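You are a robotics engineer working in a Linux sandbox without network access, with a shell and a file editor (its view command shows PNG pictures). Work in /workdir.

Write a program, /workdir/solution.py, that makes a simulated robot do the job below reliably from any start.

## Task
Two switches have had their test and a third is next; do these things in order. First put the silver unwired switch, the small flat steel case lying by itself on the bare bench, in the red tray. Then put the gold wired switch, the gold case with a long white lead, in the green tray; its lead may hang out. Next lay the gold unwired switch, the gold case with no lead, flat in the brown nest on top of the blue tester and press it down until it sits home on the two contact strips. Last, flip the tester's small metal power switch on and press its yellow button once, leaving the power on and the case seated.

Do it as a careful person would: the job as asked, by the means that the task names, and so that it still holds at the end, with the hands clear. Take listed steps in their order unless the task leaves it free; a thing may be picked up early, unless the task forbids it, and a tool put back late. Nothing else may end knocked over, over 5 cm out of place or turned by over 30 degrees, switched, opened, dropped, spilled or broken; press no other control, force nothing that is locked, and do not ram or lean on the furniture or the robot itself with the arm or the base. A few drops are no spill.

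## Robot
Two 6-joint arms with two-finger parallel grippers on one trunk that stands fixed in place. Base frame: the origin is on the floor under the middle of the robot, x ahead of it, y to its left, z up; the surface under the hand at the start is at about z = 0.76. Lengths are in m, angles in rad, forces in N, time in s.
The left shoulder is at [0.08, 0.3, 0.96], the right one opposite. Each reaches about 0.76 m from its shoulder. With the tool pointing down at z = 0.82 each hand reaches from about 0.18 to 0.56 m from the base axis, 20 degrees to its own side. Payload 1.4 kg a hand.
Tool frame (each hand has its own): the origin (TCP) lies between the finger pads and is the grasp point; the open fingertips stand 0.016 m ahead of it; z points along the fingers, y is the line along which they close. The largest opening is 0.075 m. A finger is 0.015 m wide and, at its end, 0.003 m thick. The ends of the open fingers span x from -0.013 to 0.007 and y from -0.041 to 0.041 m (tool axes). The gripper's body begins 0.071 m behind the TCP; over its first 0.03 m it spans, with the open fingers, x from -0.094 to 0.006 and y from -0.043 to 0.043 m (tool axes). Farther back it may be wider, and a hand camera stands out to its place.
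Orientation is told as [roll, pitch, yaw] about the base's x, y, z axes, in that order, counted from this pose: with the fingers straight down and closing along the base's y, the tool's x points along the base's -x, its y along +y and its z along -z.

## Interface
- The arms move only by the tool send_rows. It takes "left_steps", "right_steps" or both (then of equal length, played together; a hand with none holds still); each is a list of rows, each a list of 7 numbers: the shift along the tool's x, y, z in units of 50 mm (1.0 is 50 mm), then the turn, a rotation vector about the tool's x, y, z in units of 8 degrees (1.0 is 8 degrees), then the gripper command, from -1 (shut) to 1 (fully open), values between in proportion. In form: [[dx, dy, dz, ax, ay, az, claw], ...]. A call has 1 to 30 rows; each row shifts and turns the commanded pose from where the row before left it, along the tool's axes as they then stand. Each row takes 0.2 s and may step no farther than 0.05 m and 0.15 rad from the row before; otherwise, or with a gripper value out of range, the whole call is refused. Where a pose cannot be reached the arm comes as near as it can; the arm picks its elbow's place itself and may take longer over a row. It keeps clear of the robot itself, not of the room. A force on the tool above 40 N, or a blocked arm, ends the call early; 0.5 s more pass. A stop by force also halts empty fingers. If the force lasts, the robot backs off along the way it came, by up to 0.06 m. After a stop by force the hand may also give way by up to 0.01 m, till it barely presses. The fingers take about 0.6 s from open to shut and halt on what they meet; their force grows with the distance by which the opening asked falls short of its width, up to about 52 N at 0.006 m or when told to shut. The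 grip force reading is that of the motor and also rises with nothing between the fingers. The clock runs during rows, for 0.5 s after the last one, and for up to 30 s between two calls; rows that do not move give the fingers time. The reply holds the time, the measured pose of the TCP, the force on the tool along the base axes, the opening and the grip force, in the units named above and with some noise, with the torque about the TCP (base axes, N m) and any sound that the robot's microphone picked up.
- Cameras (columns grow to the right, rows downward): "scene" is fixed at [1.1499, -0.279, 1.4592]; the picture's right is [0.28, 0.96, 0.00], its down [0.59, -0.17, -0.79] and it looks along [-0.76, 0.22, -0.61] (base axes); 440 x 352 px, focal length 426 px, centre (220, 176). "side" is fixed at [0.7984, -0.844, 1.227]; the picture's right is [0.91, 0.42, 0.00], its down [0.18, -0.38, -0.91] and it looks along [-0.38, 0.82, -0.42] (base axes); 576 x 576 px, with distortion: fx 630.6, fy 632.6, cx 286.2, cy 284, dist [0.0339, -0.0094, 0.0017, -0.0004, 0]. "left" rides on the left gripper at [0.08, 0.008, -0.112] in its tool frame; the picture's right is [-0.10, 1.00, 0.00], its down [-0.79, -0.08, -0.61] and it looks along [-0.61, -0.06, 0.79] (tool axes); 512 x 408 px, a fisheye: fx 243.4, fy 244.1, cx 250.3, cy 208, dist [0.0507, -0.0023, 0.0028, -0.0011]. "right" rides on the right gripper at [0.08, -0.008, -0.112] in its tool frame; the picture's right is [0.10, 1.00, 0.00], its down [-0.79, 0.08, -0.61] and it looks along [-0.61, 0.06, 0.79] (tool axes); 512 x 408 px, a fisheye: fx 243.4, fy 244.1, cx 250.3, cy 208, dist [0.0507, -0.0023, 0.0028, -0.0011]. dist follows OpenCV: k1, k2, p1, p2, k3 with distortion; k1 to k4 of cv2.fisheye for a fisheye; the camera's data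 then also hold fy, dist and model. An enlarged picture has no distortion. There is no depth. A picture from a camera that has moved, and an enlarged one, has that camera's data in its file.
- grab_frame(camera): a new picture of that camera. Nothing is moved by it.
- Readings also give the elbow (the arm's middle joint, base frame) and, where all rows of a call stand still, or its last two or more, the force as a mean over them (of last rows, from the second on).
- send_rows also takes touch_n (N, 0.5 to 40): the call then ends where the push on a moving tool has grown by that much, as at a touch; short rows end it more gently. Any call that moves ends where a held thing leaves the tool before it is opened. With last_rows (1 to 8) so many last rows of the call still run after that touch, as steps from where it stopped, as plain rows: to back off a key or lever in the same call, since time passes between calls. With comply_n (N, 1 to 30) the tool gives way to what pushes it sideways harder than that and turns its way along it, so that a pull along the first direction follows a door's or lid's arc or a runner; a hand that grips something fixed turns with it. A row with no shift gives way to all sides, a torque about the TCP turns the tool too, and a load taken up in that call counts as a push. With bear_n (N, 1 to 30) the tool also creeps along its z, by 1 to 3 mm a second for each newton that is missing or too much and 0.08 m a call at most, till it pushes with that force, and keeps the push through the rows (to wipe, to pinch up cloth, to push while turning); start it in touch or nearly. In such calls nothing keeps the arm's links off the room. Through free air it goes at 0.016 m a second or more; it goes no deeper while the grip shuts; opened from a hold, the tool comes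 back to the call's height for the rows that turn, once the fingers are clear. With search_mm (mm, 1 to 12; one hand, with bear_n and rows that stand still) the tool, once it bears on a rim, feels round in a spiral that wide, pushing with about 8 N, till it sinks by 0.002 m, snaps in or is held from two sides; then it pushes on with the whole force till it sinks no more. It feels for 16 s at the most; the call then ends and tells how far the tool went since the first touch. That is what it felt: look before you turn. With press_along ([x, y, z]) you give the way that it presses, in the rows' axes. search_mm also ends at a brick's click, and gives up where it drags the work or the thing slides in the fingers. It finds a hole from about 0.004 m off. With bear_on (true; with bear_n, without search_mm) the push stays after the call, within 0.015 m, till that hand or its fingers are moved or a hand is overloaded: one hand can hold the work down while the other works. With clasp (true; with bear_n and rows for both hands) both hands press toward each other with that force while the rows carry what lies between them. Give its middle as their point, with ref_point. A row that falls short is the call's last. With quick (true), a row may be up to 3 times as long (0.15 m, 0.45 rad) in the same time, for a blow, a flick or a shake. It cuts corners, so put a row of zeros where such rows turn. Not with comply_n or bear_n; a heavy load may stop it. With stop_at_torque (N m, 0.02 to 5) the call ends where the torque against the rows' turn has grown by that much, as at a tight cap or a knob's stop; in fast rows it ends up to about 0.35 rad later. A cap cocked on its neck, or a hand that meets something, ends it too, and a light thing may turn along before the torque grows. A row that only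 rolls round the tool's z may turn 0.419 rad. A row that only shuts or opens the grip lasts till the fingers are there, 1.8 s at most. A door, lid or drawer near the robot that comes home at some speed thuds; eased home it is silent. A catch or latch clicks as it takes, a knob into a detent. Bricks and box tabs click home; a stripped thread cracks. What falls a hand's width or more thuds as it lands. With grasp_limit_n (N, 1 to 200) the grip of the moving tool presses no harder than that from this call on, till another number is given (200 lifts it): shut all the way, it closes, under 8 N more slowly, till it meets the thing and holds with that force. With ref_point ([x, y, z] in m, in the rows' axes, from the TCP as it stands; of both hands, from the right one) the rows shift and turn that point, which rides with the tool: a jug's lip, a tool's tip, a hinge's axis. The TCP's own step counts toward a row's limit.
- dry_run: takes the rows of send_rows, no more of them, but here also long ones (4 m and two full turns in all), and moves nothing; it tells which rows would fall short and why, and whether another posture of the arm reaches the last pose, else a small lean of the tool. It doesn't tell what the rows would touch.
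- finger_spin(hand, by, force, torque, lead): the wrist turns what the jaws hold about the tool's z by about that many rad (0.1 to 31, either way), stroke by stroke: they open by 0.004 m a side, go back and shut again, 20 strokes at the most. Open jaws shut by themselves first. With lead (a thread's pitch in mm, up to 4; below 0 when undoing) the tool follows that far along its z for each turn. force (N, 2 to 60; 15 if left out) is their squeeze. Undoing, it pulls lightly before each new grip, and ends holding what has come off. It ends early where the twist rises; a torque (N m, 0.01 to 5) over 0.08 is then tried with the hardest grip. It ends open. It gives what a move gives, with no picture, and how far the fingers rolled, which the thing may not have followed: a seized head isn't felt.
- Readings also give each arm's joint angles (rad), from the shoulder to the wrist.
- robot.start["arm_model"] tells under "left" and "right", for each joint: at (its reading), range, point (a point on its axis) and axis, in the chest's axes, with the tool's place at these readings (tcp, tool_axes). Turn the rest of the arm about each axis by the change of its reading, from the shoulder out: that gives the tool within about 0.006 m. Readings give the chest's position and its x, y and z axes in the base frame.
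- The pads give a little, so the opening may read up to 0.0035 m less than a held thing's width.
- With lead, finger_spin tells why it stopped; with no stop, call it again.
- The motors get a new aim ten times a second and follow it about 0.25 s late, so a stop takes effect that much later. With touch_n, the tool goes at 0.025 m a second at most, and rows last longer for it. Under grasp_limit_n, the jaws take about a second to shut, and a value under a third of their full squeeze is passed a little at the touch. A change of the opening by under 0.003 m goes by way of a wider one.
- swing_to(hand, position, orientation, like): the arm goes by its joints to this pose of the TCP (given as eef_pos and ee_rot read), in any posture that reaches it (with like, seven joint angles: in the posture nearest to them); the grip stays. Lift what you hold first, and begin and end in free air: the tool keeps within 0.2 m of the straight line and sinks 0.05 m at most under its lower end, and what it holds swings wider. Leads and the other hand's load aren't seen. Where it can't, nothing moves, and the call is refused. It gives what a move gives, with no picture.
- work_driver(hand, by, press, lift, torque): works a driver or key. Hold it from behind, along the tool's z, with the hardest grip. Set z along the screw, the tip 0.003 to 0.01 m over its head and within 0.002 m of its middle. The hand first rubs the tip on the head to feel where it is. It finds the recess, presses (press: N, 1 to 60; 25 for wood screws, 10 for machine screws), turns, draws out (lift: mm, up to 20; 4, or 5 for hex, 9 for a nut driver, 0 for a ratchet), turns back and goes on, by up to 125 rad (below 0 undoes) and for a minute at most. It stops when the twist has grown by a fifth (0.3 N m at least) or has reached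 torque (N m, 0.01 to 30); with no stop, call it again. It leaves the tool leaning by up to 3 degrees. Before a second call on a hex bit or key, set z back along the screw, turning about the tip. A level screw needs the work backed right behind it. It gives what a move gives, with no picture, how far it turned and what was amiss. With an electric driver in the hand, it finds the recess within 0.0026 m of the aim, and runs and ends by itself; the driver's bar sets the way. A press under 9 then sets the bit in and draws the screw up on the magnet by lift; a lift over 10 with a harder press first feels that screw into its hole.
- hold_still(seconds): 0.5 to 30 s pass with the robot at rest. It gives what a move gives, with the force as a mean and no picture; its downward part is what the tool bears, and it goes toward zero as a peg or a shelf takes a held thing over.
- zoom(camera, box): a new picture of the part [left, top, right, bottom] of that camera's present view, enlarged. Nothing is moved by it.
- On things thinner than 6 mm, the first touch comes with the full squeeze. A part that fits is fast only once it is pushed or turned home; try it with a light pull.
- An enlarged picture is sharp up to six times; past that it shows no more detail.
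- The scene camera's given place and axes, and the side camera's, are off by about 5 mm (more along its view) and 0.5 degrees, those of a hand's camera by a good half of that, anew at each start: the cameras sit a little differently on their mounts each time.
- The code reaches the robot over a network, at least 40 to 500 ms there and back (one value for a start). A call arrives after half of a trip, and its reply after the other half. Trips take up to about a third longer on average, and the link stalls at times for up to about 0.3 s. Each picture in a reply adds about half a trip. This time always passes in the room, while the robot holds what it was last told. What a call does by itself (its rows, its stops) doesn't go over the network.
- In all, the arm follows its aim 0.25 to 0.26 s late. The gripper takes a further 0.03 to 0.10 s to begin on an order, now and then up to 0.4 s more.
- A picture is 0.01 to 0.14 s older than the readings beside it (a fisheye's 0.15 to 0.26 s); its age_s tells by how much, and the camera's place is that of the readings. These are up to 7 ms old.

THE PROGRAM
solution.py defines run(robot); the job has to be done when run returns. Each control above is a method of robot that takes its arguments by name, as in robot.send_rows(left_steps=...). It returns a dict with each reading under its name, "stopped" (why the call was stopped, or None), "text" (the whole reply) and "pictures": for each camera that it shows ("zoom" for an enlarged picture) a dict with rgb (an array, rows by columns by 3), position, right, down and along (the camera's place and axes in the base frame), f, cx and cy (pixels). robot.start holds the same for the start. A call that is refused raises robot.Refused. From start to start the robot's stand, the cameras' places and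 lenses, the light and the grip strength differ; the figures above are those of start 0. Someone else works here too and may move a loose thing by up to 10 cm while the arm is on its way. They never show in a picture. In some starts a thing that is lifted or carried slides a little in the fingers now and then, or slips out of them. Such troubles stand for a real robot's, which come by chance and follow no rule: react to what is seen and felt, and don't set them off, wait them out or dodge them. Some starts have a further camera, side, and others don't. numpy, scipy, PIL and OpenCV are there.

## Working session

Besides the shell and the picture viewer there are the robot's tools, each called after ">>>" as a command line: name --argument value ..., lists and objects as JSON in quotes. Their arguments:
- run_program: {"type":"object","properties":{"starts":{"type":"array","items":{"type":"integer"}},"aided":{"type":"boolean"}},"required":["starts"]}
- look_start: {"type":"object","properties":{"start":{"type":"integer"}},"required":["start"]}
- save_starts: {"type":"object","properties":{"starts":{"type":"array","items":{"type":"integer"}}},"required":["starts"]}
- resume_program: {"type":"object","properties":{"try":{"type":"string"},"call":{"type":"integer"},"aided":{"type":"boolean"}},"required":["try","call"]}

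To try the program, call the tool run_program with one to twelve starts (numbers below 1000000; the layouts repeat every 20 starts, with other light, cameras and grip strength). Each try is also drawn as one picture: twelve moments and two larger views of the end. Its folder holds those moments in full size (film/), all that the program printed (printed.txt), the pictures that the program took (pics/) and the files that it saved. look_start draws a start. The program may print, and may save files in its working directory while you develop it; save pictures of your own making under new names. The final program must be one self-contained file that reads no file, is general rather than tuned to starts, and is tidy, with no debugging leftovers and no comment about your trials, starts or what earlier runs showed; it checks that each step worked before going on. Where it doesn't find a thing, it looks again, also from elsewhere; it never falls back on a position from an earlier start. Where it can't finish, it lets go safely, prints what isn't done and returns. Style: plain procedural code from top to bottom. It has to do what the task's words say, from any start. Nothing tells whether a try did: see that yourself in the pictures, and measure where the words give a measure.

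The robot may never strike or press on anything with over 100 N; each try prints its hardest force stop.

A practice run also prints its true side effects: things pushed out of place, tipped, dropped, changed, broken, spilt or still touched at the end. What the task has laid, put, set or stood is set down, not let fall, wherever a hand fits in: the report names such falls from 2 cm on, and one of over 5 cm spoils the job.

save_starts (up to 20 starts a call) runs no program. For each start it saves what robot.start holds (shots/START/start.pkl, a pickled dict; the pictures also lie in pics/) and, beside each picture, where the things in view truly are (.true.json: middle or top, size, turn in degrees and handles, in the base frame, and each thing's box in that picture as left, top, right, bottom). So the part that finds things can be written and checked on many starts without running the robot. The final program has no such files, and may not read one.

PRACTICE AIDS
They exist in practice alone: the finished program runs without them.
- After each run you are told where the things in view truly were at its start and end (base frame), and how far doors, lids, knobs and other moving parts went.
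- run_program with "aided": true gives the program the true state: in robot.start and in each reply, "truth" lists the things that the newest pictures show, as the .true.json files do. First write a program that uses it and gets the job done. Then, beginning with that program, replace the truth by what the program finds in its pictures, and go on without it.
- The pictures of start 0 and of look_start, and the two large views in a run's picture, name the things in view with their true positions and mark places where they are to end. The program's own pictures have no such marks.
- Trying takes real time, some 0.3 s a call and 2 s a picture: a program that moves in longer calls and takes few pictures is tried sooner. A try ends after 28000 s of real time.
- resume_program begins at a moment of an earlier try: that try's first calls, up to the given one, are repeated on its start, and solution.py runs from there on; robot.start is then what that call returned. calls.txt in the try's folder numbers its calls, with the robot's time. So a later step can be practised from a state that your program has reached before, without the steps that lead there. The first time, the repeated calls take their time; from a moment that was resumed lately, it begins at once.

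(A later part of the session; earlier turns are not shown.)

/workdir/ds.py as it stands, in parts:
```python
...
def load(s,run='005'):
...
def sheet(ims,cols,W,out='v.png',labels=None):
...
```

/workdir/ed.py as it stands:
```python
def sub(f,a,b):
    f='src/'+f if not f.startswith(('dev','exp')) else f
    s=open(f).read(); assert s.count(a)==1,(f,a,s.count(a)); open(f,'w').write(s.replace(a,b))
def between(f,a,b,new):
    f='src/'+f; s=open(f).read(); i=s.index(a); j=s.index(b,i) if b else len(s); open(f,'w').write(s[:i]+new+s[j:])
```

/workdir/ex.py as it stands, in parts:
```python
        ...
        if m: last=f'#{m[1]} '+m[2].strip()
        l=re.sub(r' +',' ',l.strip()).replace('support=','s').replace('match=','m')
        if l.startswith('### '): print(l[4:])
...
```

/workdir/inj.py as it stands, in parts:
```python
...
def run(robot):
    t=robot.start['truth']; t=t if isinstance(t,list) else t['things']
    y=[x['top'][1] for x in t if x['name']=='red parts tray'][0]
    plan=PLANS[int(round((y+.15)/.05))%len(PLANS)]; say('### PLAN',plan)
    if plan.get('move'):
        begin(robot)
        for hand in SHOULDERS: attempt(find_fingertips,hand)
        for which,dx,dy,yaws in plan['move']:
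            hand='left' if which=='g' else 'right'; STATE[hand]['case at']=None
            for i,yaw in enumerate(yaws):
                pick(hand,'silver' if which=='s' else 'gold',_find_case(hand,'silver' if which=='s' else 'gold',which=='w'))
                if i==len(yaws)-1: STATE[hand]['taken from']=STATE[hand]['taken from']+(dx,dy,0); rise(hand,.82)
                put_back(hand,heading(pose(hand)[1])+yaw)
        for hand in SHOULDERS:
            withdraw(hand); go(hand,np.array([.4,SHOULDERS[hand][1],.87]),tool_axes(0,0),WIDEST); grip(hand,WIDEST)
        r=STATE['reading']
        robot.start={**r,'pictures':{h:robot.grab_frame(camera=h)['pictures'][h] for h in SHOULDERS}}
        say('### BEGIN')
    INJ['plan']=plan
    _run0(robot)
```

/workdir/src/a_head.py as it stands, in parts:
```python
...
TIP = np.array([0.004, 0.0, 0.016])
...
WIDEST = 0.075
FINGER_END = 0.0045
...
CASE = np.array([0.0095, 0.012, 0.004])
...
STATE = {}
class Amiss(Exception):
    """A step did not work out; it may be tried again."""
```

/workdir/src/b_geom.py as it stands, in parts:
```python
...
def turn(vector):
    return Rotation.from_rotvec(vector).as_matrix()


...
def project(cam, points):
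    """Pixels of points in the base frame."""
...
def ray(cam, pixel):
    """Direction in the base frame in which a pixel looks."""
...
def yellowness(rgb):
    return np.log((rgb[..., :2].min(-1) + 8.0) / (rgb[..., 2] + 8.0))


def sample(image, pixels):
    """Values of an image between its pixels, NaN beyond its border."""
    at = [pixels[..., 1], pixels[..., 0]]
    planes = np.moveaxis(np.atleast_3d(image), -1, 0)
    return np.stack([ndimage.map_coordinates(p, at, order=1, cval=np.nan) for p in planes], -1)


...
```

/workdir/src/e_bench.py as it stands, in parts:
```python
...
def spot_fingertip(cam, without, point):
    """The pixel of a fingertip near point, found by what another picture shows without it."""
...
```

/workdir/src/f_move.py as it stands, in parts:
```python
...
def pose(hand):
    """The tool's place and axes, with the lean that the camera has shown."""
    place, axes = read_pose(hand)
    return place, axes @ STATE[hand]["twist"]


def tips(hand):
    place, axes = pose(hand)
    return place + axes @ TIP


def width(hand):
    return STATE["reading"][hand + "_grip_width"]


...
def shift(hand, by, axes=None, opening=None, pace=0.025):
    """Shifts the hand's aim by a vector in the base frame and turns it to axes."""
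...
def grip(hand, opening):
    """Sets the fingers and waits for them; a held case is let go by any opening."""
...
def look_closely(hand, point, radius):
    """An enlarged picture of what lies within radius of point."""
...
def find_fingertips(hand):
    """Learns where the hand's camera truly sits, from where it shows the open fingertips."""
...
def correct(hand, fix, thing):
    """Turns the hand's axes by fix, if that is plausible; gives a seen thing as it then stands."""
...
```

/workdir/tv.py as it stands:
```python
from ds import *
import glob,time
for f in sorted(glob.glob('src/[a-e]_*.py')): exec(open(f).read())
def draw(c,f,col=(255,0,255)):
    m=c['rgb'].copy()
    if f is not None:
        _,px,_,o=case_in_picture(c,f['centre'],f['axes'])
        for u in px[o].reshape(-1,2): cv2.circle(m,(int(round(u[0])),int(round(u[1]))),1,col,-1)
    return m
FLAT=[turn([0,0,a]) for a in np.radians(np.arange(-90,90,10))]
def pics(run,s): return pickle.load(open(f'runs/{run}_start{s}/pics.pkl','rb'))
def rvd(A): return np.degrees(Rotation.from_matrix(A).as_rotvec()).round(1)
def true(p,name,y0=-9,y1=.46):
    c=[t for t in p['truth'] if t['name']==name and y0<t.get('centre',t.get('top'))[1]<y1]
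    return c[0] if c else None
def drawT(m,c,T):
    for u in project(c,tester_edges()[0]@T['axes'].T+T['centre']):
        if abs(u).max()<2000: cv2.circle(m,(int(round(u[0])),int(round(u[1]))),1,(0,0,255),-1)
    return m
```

View /workdir/v.png

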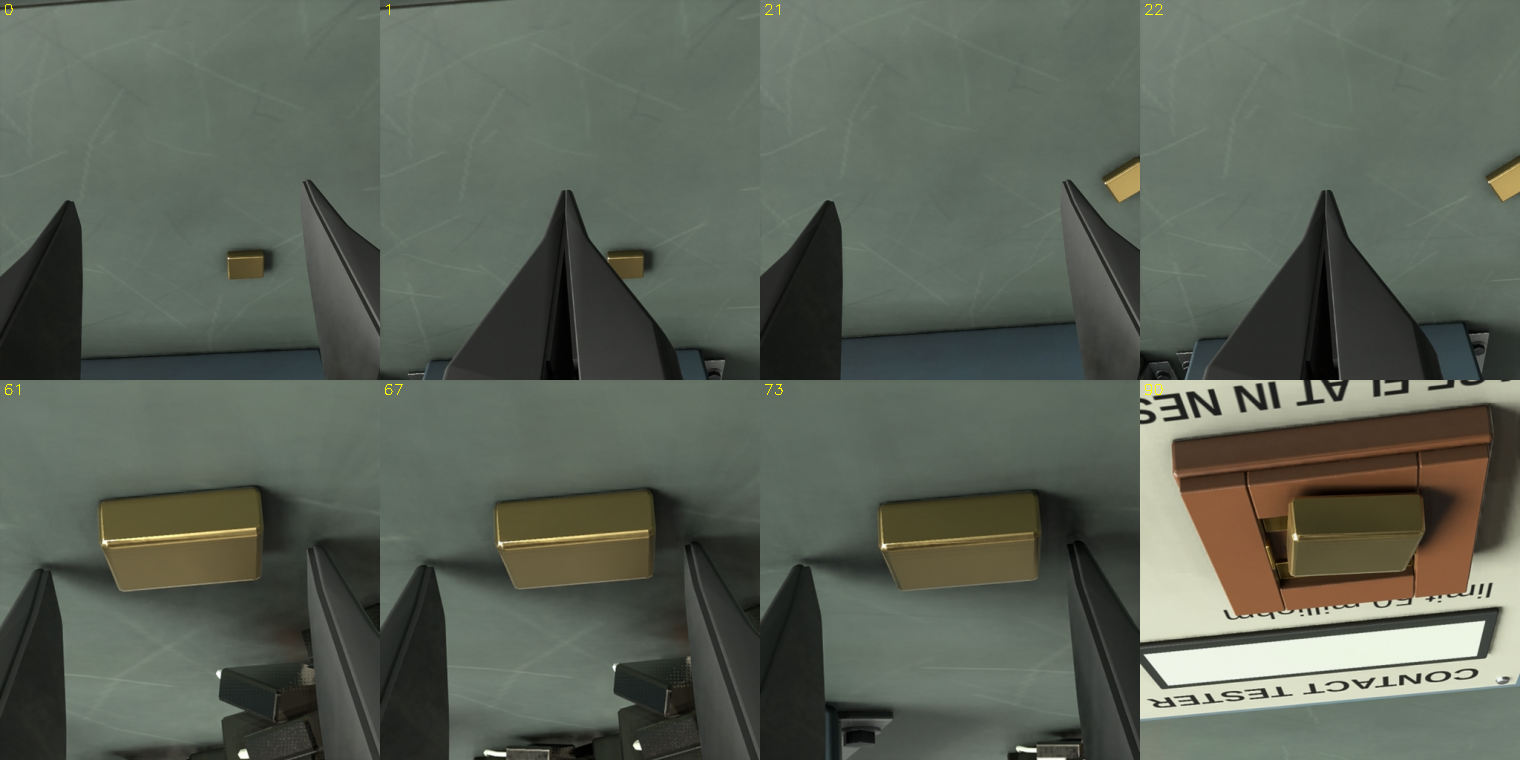

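```bash
cd /workdir && cat > t16.py <<'E'
from tv import *
import sys
run,s=sys.argv[1:3]; P=pics(run,s); ims=[]; L=[]
for a in sys.argv[3:]:
    i,w=a.split(':'); i=int(i); w=float(w)/1000
    c=P[i]['cam']; pl,ax=P[i]['pose']; m=c['rgb'].copy()
    for sd in(-.5,.5):
        u=project(c,pl+ax@(TIP+[0,sd*(w+FINGER_END),0])); cv2.drawMarker(m,(int(u[0]),int(u[1])),(255,0,0),cv2.MARKER_CROSS,25,2)
    ims.append(m); L.append(a)
sheet(ims,3,500,labels=L)
E
python3 t16.py 018 4 0:75 21:75 61:44 7:44 8:44 90:0; grep -n "#[0-9] \|#1[0-9] " runs/018_start4/dev.txt | grep zoom | cut -c1-30 | tr '\n' ' '
```

```text
3:  1 zoom #0 unw[510, 330, 76 5:  3 zoom #1 unw[510, 330, 76 7:  4 zoom #2 unw[550, -130, 7 9:  6 zoom #3 unw[550, -130, 7 13:  10 zoom #5 unw[550, -130, 18:  13 zoom #6 unw[550, -130, 22:  15 zoom #7 unw[550, -130, 34:  24 zoom #8 unw[550, -130, 66:  52 zoom #10 unw[528, -59, 71:  54 zoom #11 unw[528, -59, 75:  56 zoom #12 unw[528, -59, 89:  67 zoom #13 unw[528, -59, 123:  97 zoom #15 unw[510, 330 129:  100 zoom #16 unw[510, 33 133:  102 zoom #17 unw[510, 33 146:  112 zoom #18 unw[510, 33 
```

View /workdir/v.png

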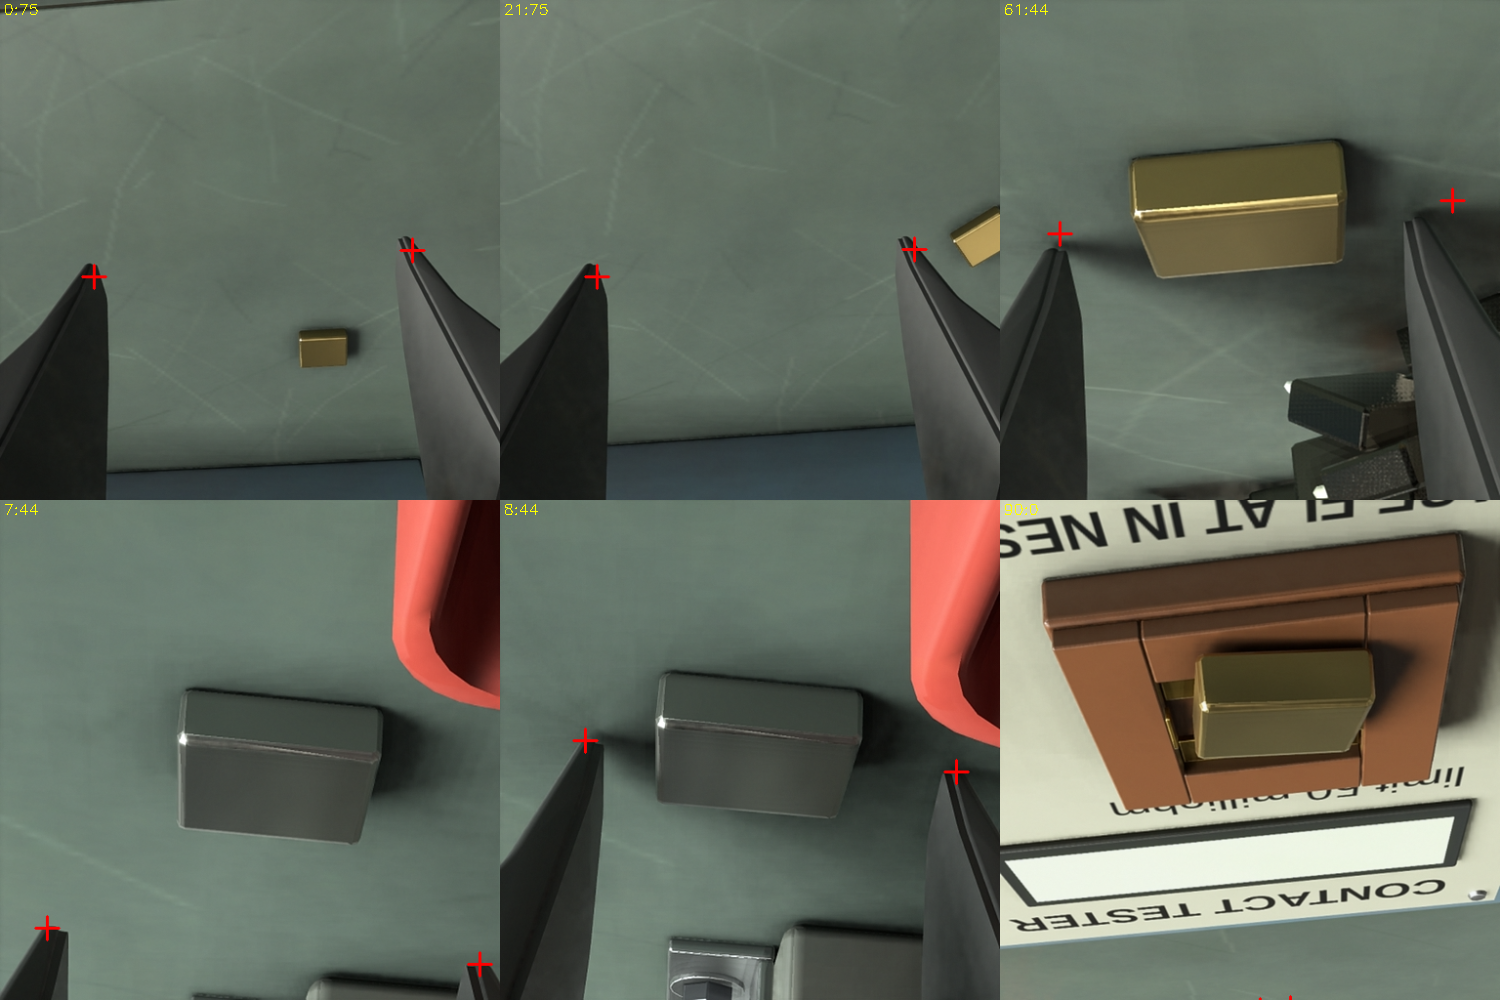

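```bash
cd /workdir && cat > t17.py <<'E'
from tv import *
import sys,os
def cal(o,s,po,ps,w=.075):
    tp=po[0]+po[1]@TIP; across=po[1][:,1]*(w+FINGER_END)
    px=[spot_fingertip(o,s,tp+sd*across) for sd in(-.5,.5)]
    if any(p is None for p in px): return None,None,px
    rays=np.array([ray(o,p) for p in px]); L=np.linalg.lstsq(rays.T*[-1,1],across,rcond=None)[0]
    mid=o['position']+L@rays/2
    ps_=spot_fingertip(s,o,ps[0]+ps[1]@TIP)
    sc=o['f']/np.linalg.norm(mid-o['position'])
    return po[1].T@(tp-mid)*1000,(None if ps_ is None else (ps_-project(o,mid))/sc*1000),px
if __name__=='__main__':
  data=[]
  for d in sorted(glob.glob('runs/01[25678]_start*')):
    P=pickle.load(open(d+'/pics.pkl','rb')); ii=[0,2]
    if d.endswith('018_start4'): ii+=[21,23]
    if d[5:] in('017_start0','017_start1','017_start2','018_start0','018_start1'): continue
    out=[]
    for i in ii:
        o,s=P[i],P[i+1]; data.append((d[5:],i,o,s))
        off,res,_=cal(o['cam'],s['cam'],o['pose'],s['pose'])
        out.append(f"{None if off is None else off.round(1)} res{None if res is None else res.round(1)} drift{np.linalg.norm(o['pose'][0]-s['pose'][0])*1000:.1f}")
    print(d[5:],*out)
  pickle.dump(data,open('tips.pkl','wb'))
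E
python3 t17.py | sed 's/  */ /g'
```

```text
012_start0 [-5.9 -1.9 4.3] res[ 0. -0.2] drift0.4 [-3.6 -0.4 3.2] res[-0.7 0.1] drift0.1
012_start10 [-0.4 0.3 2.2] res[0. 0.1] drift0.2 [-0.3 0.7 -0.2] res[ 0.1 -0.3] drift0.1
012_start12 [-6.7 0.6 -2.2] res[-0.1 -0.1] drift0.3 [3.3 1. 0.7] res[-0.5 -0.2] drift0.1
012_start15 [-0.4 1.9 -3.8] res[-0. -0.2] drift0.1 [-2.6 -0.9 -0.2] res[0.2 0.2] drift0.0
012_start17 [-5.5 -1. 1. ] res[-0. -0.2] drift0.3 [-3.7 -1.5 1.1] res[-0. -0.2] drift0.1
012_start18 [-3.7 -0.9 2.8] res[-0.1 0.1] drift0.1 [ 6. 1.8 -3.4] res[-0.1 0.1] drift0.1
012_start19 [-0.6 1.4 -1.9] res[-0. 0.1] drift0.2 [-0.2 1.3 -4.2] res[-0.1 0.1] drift0.1
012_start6 [-6. -0.1 -0.8] res[0. 0.1] drift0.1 [-3.1 -0. 2. ] res[0. 0.3] drift0.1
015_start20 [-2.6 -1.7 0.5] res[-0. 0.1] drift0.4 [-6.9 0.4 4.6] res[-0.6 0.3] drift0.1
015_start21 [-4.7 -0.8 3.3] res[ 0. -0.1] drift0.1 [ 2.1 -1. -1.7] res[-0.1 -0.2] drift0.0
015_start22 [ 2.9 -1.5 -5.3] res[ 0.1 -0.2] drift0.1 [-0.2 2.9 0.2] res[ 0.8 -0.9] drift0.1
015_start23 [-3.1 0.1 3.9] res[ 0. -0.1] drift0.1 [-4.2 -2.6 1.7] res[-0.2 0.2] drift0.1
015_start24 [-2.5 -2.1 -1.3] res[0.1 0.1] drift0.4 [-1. -1.8 1.5] res[-0.2 -0.2] drift0.0
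015_start25 [-2.3 0.1 -5.5] res[0. 0.1] drift0.2 [-1.1 -1.5 -2. ] res[-0.2 -0.1] drift0.1
015_start26 [-3.3 -0.6 0.8] res[ 0. -0.2] drift0.1 [-0.1 -1.8 -0.6] res[0.2 0.1] drift0.1
015_start27 [ 0.8 0.2 -2.8] res[0.1 0.1] drift0.1 [-2.3 1.7 0.1] res[ 0. -0.3] drift0.1
016_start28 [-1.2 -0.9 5.7] res[-0.1 -0.2] drift0.3 [ 0.2 -5.1 -3.3] res[-0.2 -0.1] drift0.1
016_start29 [-1.7 -4.7 -1.1] res[ 0. -0.] drift0.3 [ 1. -0.7 -5.3] res[-1.4 -0. ] drift0.3
016_start30 [-1.2 1.2 -2.8] res[-0. -0.1] drift0.2 [-2.9 0.6 3.6] res[-0.1 -0.2] drift0.1
016_start31 [ 0.8 -0.4 -4.9] res[-0. 0.1] drift0.2 [-3. 2.8 -1.8] res[-0. -0.] drift0.2
016_start32 [ 0.3 -1. -0.9] res[-0.2 -0.3] drift0.3 [ 4.7 -1.1 -5.8] res[-0.3 -0.1] drift0.0
016_start33 [ 1.8 -3.2 -1.1] res[ 0. -0.1] drift0.1 [-1.2 0.5 2.4] res[-0.1 -0.2] drift0.1
016_start34 [-0.9 -0.6 -2.4] res[ 0. -0.2] drift0.0 [ 5.7 -0.9 -1. ] res[-0.1 -0.2] drift0.1
016_start35 [-0.2 -0.3 -3.4] res[-0. -0.1] drift0.1 [-5. 0.7 5.3] res[-0.7 0.1] drift0.2
018_start4 [-2.5 1.3 -3.3] res[ 0.1 -0.2] drift0.1 [-3.1 -2.3 4.1] res[ 0. -0.1] drift0.1 [-7.1 -1.3 4.9] res[-2.4 0. ] drift1.1 [-7.4 0.4 10.8] res[2.2 0.3] drift1.4
```

```bash
cd /workdir && cat > t18.py <<'E'
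from t17 import *
D=pickle.load(open('tips.pkl','rb')); ims=[];L=[]
for n,i,o,s in D:
    if (n,i) in [('016_start29',2),('015_start22',2),('012_start0',2),('016_start35',2),('018_start4',21),('018_start4',23)]:
        off,res,px=cal(o['cam'],s['cam'],o['pose'],s['pose']); m=o['cam']['rgb'].copy()
        for u in px: cv2.drawMarker(m,(int(u[0]),int(u[1])),(255,0,0),cv2.MARKER_CROSS,15,1)
        h=m.shape[0]; ims.append(m[h//4:h*3//4]); L.append(f'{n} {i}')
sheet(ims,2,760,labels=L)
E
python3 t18.py
```

```text
(no output)
```

View /workdir/v.png

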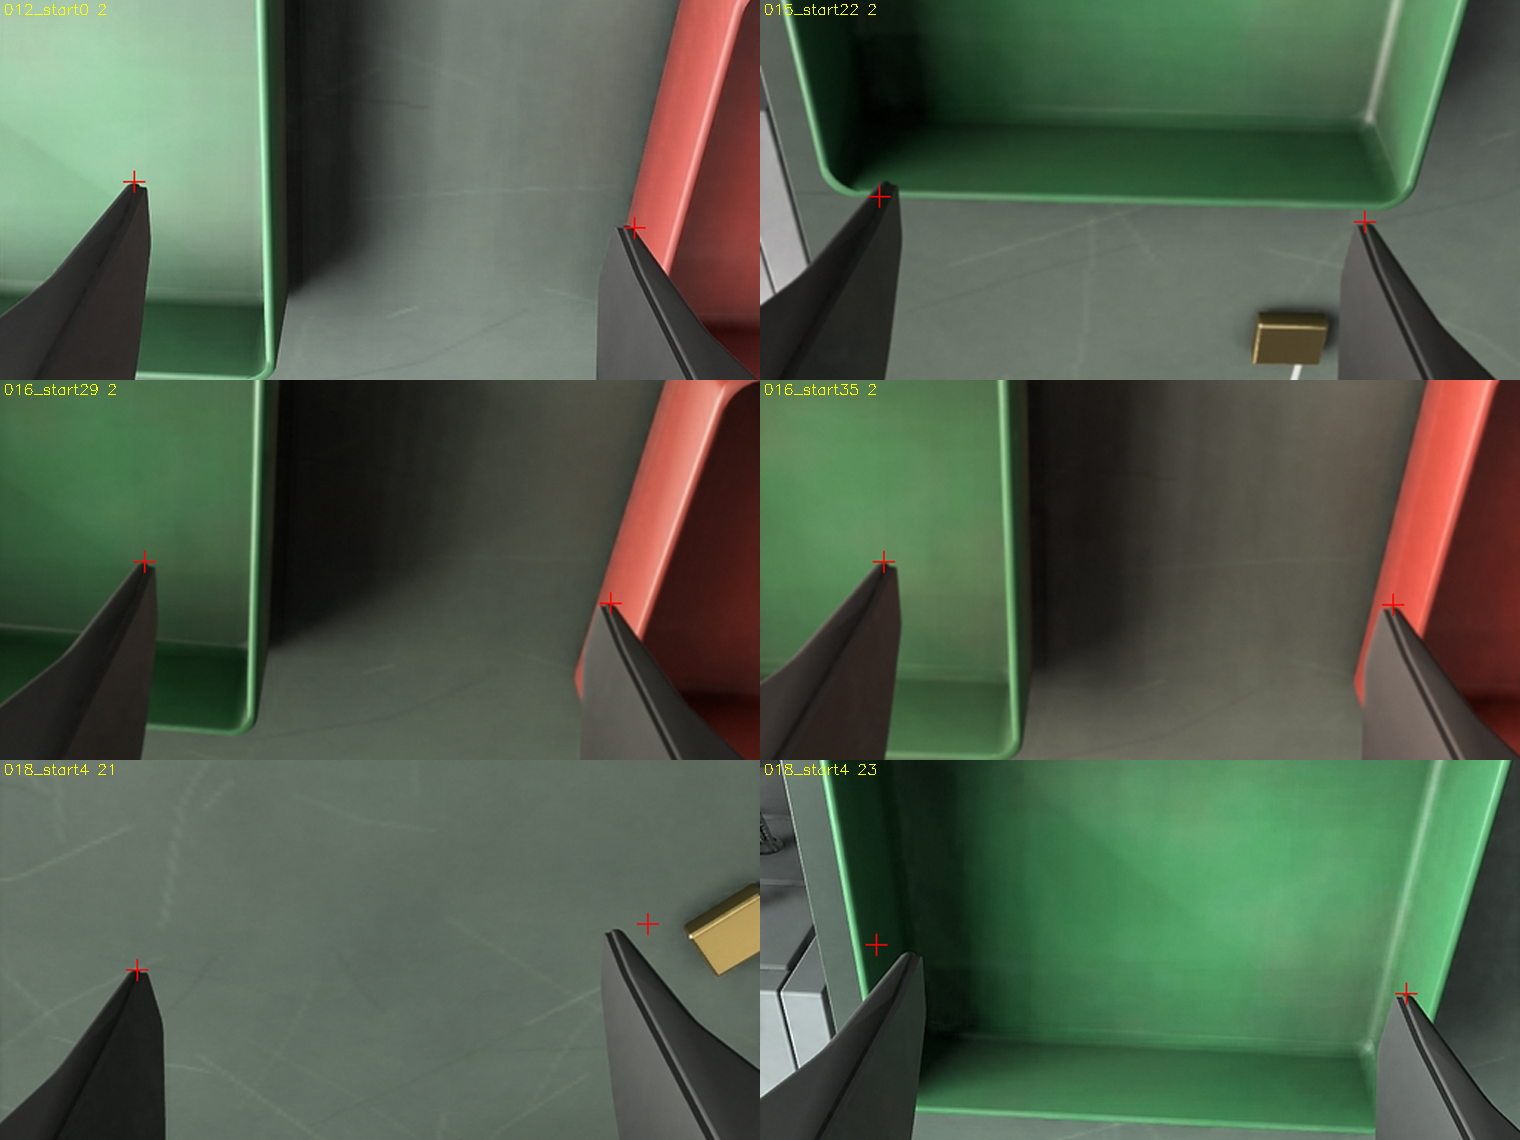

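```bash
cd /workdir && python3 - <<'E'
from ed import *
between('e_bench.py','    middle = project(cam, point)\n    new &=',None,'''    aside, below = np.array([u, v]) - project(cam, point)[:, None, None]
    new &= (np.abs(aside) < 0.016 * scale) & (np.abs(below - 0.004 * scale) < 0.016 * scale)
    labels = ndimage.label(ndimage.binary_dilation(new, iterations=4))[0]
    finger = new & np.isin(labels, labels[new & (below > 0.012 * scale)])
    if finger.sum() < 60:
        return None
    end = finger & (v < v[finger].min() + 0.0015 * scale)
    return np.array([u[end].mean(), v[finger].min() + 2.0])


''')
between('f_move.py','def find_fingertips','def correct(','''def find_fingertips(hand):
    """Learns where the hand's camera truly sits, from where it shows the open fingertips.

    As a check, the shut ones must show halfway between them.
    """
    for _ in range(4):
        grip(hand, WIDEST)
        point, axes = tips(hand), pose(hand)[1]
        across = axes[:, 1] * (width(hand) + FINGER_END)
        opened = look_closely(hand, point, 0.056)
        grip(hand, 0)
        shut = look_closely(hand, tips(hand), 0.056)
        pixels = [spot_fingertip(opened, shut, point + side * across) for side in (-0.5, 0.5)]
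        pixels.append(spot_fingertip(shut, opened, tips(hand)))
        if all(pixel is not None for pixel in pixels):
            rays = np.array([ray(opened, pixel) for pixel in pixels])
            lengths = np.linalg.lstsq(rays[:2].T * [-1, 1], across, rcond=None)[0]
            sight = lengths @ rays[:2] / 2
            off = point - opened["position"] - sight
            if np.linalg.norm(np.cross(sight, rays[2])) < 0.001 and np.linalg.norm(off) < 0.014:
                STATE[hand]["offset"] = axes.T @ off
                return
        shift(hand, np.array([0.015, 0, 0.02]))
    raise Amiss(f"the {hand} fingertips were not seen")


''')
E
python3 t17.py | sed 's/  */ /g; s/drift[0-9.]*//g'
```

```text
012_start0 [-5.9 -1.9 4.3] res[ 0. -0.2]  [-2.6 0.1 1.6] res[-0.2 0.1] 
012_start10 [-0.4 0.3 2.2] res[0. 0.1]  [-0.3 0.7 -0.2] res[ 0.1 -0.3] 
012_start12 [-6.7 0.6 -2.2] res[-0.1 -0.1]  [3.3 1. 0.7] res[-0.5 -0.2] 
012_start15 [-0.4 1.9 -3.8] res[-0. -0.2]  [-2.6 -0.9 -0.2] res[0.2 0.2] 
012_start17 [-5.5 -1. 1. ] res[-0. -0.2]  [-3.7 -1.5 1.1] res[-0. -0.2] 
012_start18 [-3.7 -0.9 2.8] res[-0.1 0.1]  [ 6. 1.8 -3.4] res[-0.1 0.1] 
012_start19 [-0.6 1.4 -1.9] res[-0. 0.1]  [-0.2 1.3 -4.2] res[-0.1 0.1] 
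012_start6 [-6. -0.1 -0.8] res[0. 0.1]  [-3.1 -0. 2. ] res[0. 0.3] 
015_start20 [-2.6 -1.7 0.5] res[-0. 0.1]  [-10.6 -2.3 18.5] res[-3.8 -3.7] 
015_start21 [-4.7 -0.8 3.3] res[ 0. -0.1]  [-1.7 -3.2 10. ] res[-2.8 -3.2] 
015_start22 [ 2.9 -1.5 -5.3] res[ 0.1 -0.2]  [ 0. 2.3 -2.4] res[0.2 0.2] 
015_start23 [-3.1 0.1 3.9] res[ 0. -0.1]  [-4.2 -2.6 1.7] res[-0.2 0.2] 
015_start24 [-2.5 -2.1 -1.3] res[0.1 0.1]  [-1. -1.8 1.5] res[-0.2 -0.2] 
015_start25 [-2.3 0.1 -5.5] res[0. 0.1]  [-1.1 -1.5 -2. ] res[-0.2 -0.1] 
015_start26 [-3.3 -0.6 0.8] res[ 0. -0.2]  [-0.1 -1.8 -0.6] res[0.2 0.1] 
015_start27 [ 0.8 0.2 -2.8] res[0.1 0.1]  [-2.3 1.7 0.1] res[ 0. -0.3] 
016_start28 [-1.2 -0.9 5.7] res[-0.1 -0.2]  [ 0.2 -5.1 -3.3] res[-0.2 -0.1] 
016_start29 [-1.7 -4.7 -1.1] res[ 0. -0.]  [-3.5 -3.2 9.3] res[-4.4 -3.8] 
016_start30 [-1.2 1.2 -2.8] res[-0. -0.1]  [-2.9 0.6 3.6] res[-0.1 -0.2] 
016_start31 [ 0.8 -0.4 -4.9] res[-0. 0.1]  [-4.9 6.2 15.9] res[ 3.5 -7. ] 
016_start32 [ 0.3 -1. -0.9] res[-0.2 -0.3]  [ 4.7 -1.1 -5.8] res[-0.3 -0.1] 
016_start33 [ 1.8 -3.2 -1.1] res[ 0. -0.1]  [-1.2 0.5 2.4] res[-0.1 -0.2] 
016_start34 [-0.9 -0.6 -2.4] res[ 0. -0.2]  [ 5.7 -0.9 -1. ] res[-0.1 -0.2] 
016_start35 [-0.2 -0.3 -3.4] res[-0. -0.1]  [-5. 0.7 5.3] res[-0.7 0.1] 
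018_start4 [-2.5 1.3 -3.3] res[ 0.1 -0.2]  [-3.1 -2.3 4.1] res[ 0. -0.1]  [-2.3 1.9 -3.3] res[ 0. -0.3]  [-17.4 -0.6 19.7] res[0.1 4.5] 
```

```bash
cd /workdir && python3 - <<'E'
from ed import *
between('e_bench.py','    labels = ndimage.label(ndimage.binary_dilation','    end = finger','''    labels = ndimage.label(new, np.ones((3, 3)))[0]
    finger = new & (np.bincount(labels.ravel())[labels] > 60)
    if not finger.any():
        return None
''')
E
python3 t17.py | sed 's/  */ /g; s/drift[0-9.]*//g' | tail -12 | cut -c1-120; grep -v "^  [0-9]* [lr] t=" runs/018_start0/dev.txt | awk '/### SLIP/{f=1} /put_in_tray gold/{f=0} f' | sed 's/  */ /g; s/support=/s/; s/match=/m/; s/grab_frame/g/; s/wir.*//' | cut -c1-110 | grep -v "^= find_case\|^> find_case\|^> back_off\|^= find_tray\|^> find_tray" | head -70
```

```text
015_start25 [-2.3 0.1 -5.5] res[0. 0.1]  [-1.1 -1.5 -2. ] res[-0.2 -0.1] 
015_start26 [-3.3 -0.6 0.8] res[ 0. -0.2]  [-0.1 -1.8 -0.6] res[0.2 0.1] 
015_start27 [ 0.8 0.2 -2.8] res[0.1 0.1]  [-2.3 1.7 0.1] res[ 0. -0.3] 
016_start28 [-1.2 -0.9 5.7] res[-0.1 -0.2]  [ 0.2 -5.1 -3.3] res[-0.2 -0.1] 
016_start29 [-1.7 -4.7 -1.1] res[ 0. -0.]  [ 1. -0.7 -5.3] res[-1.4 -0. ] 
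016_start30 [-1.2 1.2 -2.8] res[-0. -0.1]  [-2.9 0.6 3.6] res[-0.1 -0.2] 
016_start31 [ 0.8 -0.4 -4.9] res[-0. 0.1]  [-3. 2.8 -1.8] res[-0. -0.] 
016_start32 [ 0.3 -1. -0.9] res[-0.2 -0.3]  [ 4.7 -1.1 -5.8] res[-0.3 -0.1] 
016_start33 [ 1.8 -3.2 -1.1] res[ 0. -0.1]  [-1.2 0.5 2.4] res[-0.1 -0.2] 
016_start34 [-0.9 -0.6 -2.4] res[ 0. -0.2]  [ 5.7 -0.9 -1. ] res[-0.1 -0.2] 
016_start35 [-0.2 -0.3 -3.4] res[-0. -0.1]  [-5. 0.7 5.3] res[-0.7 0.1] 
018_start4 [-2.5 1.3 -3.3] res[ 0.1 -0.2]  [-3.1 -2.3 4.1] res[ 0. -0.1]  [-7.1 -1.3 4.9] res[-2.4 0. ]  [-7.4 0.4 10.8]
### SLIP ['s', 'bring_over_tray', 'go', None]
! bring_over_tray the case slipped out of the fingers
! put_in_tray the case slipped out of the fingers
> put_in_tray silver False red
 41 g #12 unw[507, -203, 764] y-88 t0 
= spot_tray <[ 431.1 -138.2 767.3] [0. 0. 0.5] whole=0.89>
 43 g #13 unw[507, -203, 764] y-88 t0 
 44 zoom #14 unw[507, -203, 764] y-88 t0 
= fit_case None
 46 g #15 unw[507, -203, 764] y-88 t0 
 47 zoom #16 unw[507, -203, 764] y-88 t0 
= fit_case <[ 520.2 -202.2 768.4] [ -0.2 -12.4 0.1] s0.77 m0.76>
> pick right silver <[ 519.7 -203.6 771.3] [ -0.2 -12.4 0.1] s0.77 m0.76>
 49 zoom #17 unw[507, -203, 764] y-88 t0 
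= fit_case <[ 513.9 -197.5 762.4] [-0.8 24.3 4.7] s0.85 m0.66>
= take_as_level <[ 513.9 -197.5 762.4] [-0.8 24.3 4.7] s0.85 m0.66>
 51 zoom #18 unw[507, -203, 764] y-88 t0 
= fit_case None
> lower_onto right [ 516.4 -197.3 758.4]
 58 zoom #19 unw[507, -203, 764] y-88 t0 
= fit_case None
! pick the fingers did not close on the case
! put_in_tray the fingers did not close on the case
> put_in_tray silver False red
 64 g #20 unw[501, -175, 764] y-114 t0 
= spot_tray <[ 434.5 -135.8 758.4] [0. 0. 1.2] whole=1.00>
 66 g #21 unw[501, -175, 764] y-114 t0 
 67 zoom #22 unw[501, -175, 764] y-114 t0 
= fit_case None
 69 g #23 unw[501, -175, 764] y-114 t0 
 70 zoom #24 unw[501, -175, 764] y-114 t0 
= fit_case None
 72 g #25 unw[501, -175, 764] y-114 t0 
 73 zoom #26 unw[501, -175, 764] y-114 t0 
= fit_case <[ 582.4 -334.5 766.9] [1.2 3.4 2.9] s0.97 m0.84>
> pick right silver <[ 585.1 -336.4 762.4] [1.2 3.4 2.9] s0.97 m0.84>
 75 zoom #27 unw[501, -175, 764] y-114 t0 
= fit_case <[ 577.3 -343. 768.5] [ 0.2 -1.1 2.7] s0.98 m0.90>
= take_as_level <[ 575.8 -343.4 768.6] [ 0. -0. 2.7] s0.98 m0.90>
 77 zoom #28 unw[501, -175, 764] y-114 t0 
= fit_case <[ 575.8 -343.5 768.3] [-0.2 0.8 2.8] s0.95 m0.92>
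= take_as_level <[ 576.6 -343.3 768.3] [-0. 0. 2.8] s0.95 m0.92>
> lower_onto right [ 579.1 -343.1 764.3]
 86 zoom #29 unw[501, -175, 764] y-114 t0 
= fit_case <[ 576.2 -342. 768.1] [-0.1 0.3 2.8] s0.89 m0.89>
> bring_over_tray red <[ 434.5 -135.8 758.4] [0. 0. 1.2] whole=1.00>
 92 g #30 unw[501, -175, 764] y-114 t0 
= spot_tray <[ 432.6 -140.1 764.3] [ 0. 0. -0.1] whole=0.56>
= bring_over_tray <[ 432.6 -140.1 764.3] [ 0. 0. -0.1] whole=0.56>
> set_down right [ 432.6 -140.1 767.3]
> lower_onto right [ 432.6 -140.1 767.3]
 109 zoom #31 unw[504, -174, 764] y-111 t0 
= fit_case None
 110 g #32 unw[504, -174, 764] y-111 t0 
= spot_tray <[ 435.4 -133.7 764.3] [0. 0. 1.4] whole=0.58>
! put_in_tray the case is not seen in the red tray
> put_in_tray silver False red
 114 g #33 unw[504, -174, 764] y-111 t0 
= spot_tray <[ 432.6 -129.6 764.3] [0. 0. 0.8] whole=1.00>
 116 g #34 unw[504, -174, 764] y-111 t0 
 117 zoom #35 unw[504, -174, 764] y-111 t0 
= fit_case <[ 411.6 -126.9 771.4] [ 12.8 -3.2 -26. ] s0.76 m0.81>
### SLIP ['w', 'bring_over_tray', 'go', None]
! bring_over_tray the case slipped out of the fingers
! put_in_tray the case slipped out of the fingers
### SLIP ['g', 'lay_in_nest', 'go', None]
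! lay_in_nest the case slipped out of the fingers
! seat_in_nest the case slipped out of the fingers
> find_tester
 226 g #62 unw[577, 225, 764] y-89 t0
```

```bash
cd /workdir && cat mkreg.py reg.py | cut -c1-220
```

```text
# builds reg.pkl: (kind, name, cam, args..., expected)
from tv import *
import re,sys,os
R=pickle.load(open('reg.pkl','rb')) if os.path.exists('reg.pkl') else []
have={r['name'].split('#')[0] for r in R}
rng=np.random.default_rng(0)
for d in sorted(sum([glob.glob(f'runs/{r}_start*') for r in sys.argv[1:]],[])):
    run,s=d[5:].split('_start')
    if f'{run}:{s}' in have: continue
    P=pics(run,s); txt=open(d+'/dev.txt').read(); metal=None; prev=''
    lines=txt.split('\n')
    for k,l in enumerate(lines):
        m=re.match(r'> (?:pick|find_case) \w+ (\w+)|> put_in_tray (\w+)',l)
        if m: metal=m[1] or m[2]
        m=re.match(r' +\d+ zoom #(\d+)',l)
        if not m: continue
        i=int(m[1]); p=P[i]; name=f'{run}:{s}#{i}'
        if lines[k-1].startswith(('> aim_at_nest','> see_in_nest','> see_on')):
            wide=P[i+1]['cam']; T=spot_tester(wide)
            T=T and fit_tester([wide,p['cam']],T['centre'],T['axes'])
            tr=P[i+1]['truth']
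            if not T or not tr: continue
            tn=[t for t in tr if t['name']=='tester nest']; tc=[t for t in tr if t['name']=='unwired switch' and t['centre'][1]>.1]
            if not tn: continue
            off=np.array(tc[0]['centre'])-tn[0]['top'] if tc else np.ones(3)
            R.append(dict(kind='held' if 'aim' in lines[k-1] else 'nest',name=name,cam=p['cam'],pose=p['pose'],T=T,off=off,tilt=tc[0]['tilt'] if tc else 0))
        else:
            m=re.match(r'= fit_case <\[(.*?)\] \[(.*?)\]',lines[k+1])
            if m:
                c=np.array(m[1].split(),float)/1000; a=np.radians(np.array(m[2].split(),float))
                if c[2]<.785 and run!='013': R.append(dict(kind='lying',name=name,cam=p['cam'],metal=metal,centre=c,yaw=a[2],guess=c+rng.uniform(-1,1,3)*[.008,.008,.004]))
for r in R: r['cam']={k:v for k,v in r['cam'].items() if k not in('tones','gold','silver')}
pickle.dump(R,open('reg.pkl','wb'))
from collections import Counter; print(Counter(r['kind'] for r in R))
from tv import *
import sys,multiprocessing as mp
cv2.setNumThreads(1)
R=[r for r in pickle.load(open('reg.pkl','rb')) if r['kind']==sys.argv[1]]
def one(k):
    r=R[k]; c=r['cam']
    if r['kind']=='lying':
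        f=fit_case(c,r['metal'],r['guess'],[turn(UP*(r['yaw']+a+.07)) for a in(-.3,-.15,0,.15,.3)],.016)
        return f and (f['centre']-r['centre'],f)
    T=r['T']
    if r['kind']=='held':
        pl,ax=r['pose']; mid=pl+ax@TIP+CASE[2]*UP; sq=turn(UP*heading(ax))
        f=fit_held_case(c,mid,sq) if 'fit_held_case' in globals() else fit_case(c,'gold',mid,[sq@turn([0,t,0]) for t in(-.3,-.15,0,.15,.3)],.01,'held')
    else: f=fit_case(c,'gold',T['centre']+T['axes']@(CASE[2]*UP),[T['axes']@turn([0,t,a]) for a in np.arange(-.45,.46,.15) for t in (0,.17)],.016,True)
    return f and (T['axes'].T@(f['centre']-T['centre'])-r['off'],f)
if __name__=='__main__':
    t=time.time(); O=mp.Pool(2).map(one,range(len(R))); pickle.dump(O,open('regout.pkl','wb'))
    E=np.array([o[0] for o in O if o])*1000; lim=float(sys.argv[2])
    print(len(R),'none',[r['name'] for r,o in zip(R,O) if not o],'median',np.median(E,0).round(1),'p90',np.percentile(abs(E),90,axis=0).round(1),'min match',min(o[1]['match'] for o in O if o).round(2),'%.1fs each'%((time
    for r,o in zip(R,O):
        if o and abs(o[0]).max()*1000>lim: print(r['name'],(o[0]*1000).round(1),rvd(o[1]['axes']),r.get('tilt',''),'%.2f %.2f'%(o[1].get('support',0),o[1]['match']))
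```

```bash
cd /workdir && cat > t19.py <<'E'
from tv import *
import re,sys
out=[]
def stat(cam,case):
    t=np.linspace(-.85,.85,9)
    pts=np.array([(x,y,z) for x in t for y in t for z in (-.7,0,.9)])*CASE@case['axes'].T+case['centre']
    rgb=sample(cam['rgb'].astype(np.float32),project(cam,pts)); y=yellowness(rgb)
    return np.nanpercentile(y,(50,75,90))
for d in sorted(glob.glob('runs/01[25678]_start*')):
    P=pickle.load(open(d+'/pics.pkl','rb')); lines=open(d+'/dev.txt').read().split('\n'); infind=False
    for k,l in enumerate(lines):
        if l.startswith('> find_case'): infind=True; metal=l.split()[3]
        if l.startswith(('= find_case','! find_case')): infind=False
        m=re.match(r' +\d+ zoom #(\d+)',l)
        if m and infind:
            f=re.match(r'= fit_case <\[(.*?)\] \[(.*?)\]',lines[k+1])
            if f:
                case=dict(centre=np.array(f[1].split(),float)/1000,axes=turn(np.radians(np.array(f[2].split(),float))))
                out.append((metal,d[5:]+'#'+m[1],stat(P[int(m[1])]['cam'],case),P[int(m[1])]['cam']['rgb']))
for metal in('silver','gold'):
    o=sorted([x for x in out if x[0]==metal],key=lambda x:x[2][1]*(1 if metal=='gold' else -1))
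    print(metal,len(o)); [print('  ',x[1],x[2].round(2)) for x in o[:8]]; print('  ...',o[-1][2].round(2))
    globals()[metal]=o[:5]
sheet([x[3] for x in silver+gold],5,300,labels=[x[1] for x in silver+gold])
E
python3 t19.py
```

```text
silver 36
   018_start0#35 [0.38 0.4  0.41]
   016_start31#8 [0.17 0.17 0.18]
   017_start0#14 [0.15 0.17 0.53]
   012_start15#8 [0.14 0.15 0.16]
   015_start23#8 [0.12 0.13 0.16]
   015_start20#8 [0.1  0.11 0.13]
   017_start1#12 [0.1  0.1  0.11]
   015_start24#8 [0.1  0.1  0.11]
  ... [-0.02 -0.01  0.01]
gold 96
   017_start0#77 [-0.11 -0.09 -0.05]
   017_start0#40 [-0.08 -0.07 -0.05]
   017_start0#52 [-0.02 -0.02  0.03]
   017_start0#63 [0. 0. 0.]
   017_start0#32 [0.   0.   0.35]
   012_start0#73 [0.1  0.11 0.11]
   012_start0#65 [0.12 0.12 0.13]
   012_start0#56 [0.23 0.26 0.28]
  ... [0.77 0.83 0.91]
```

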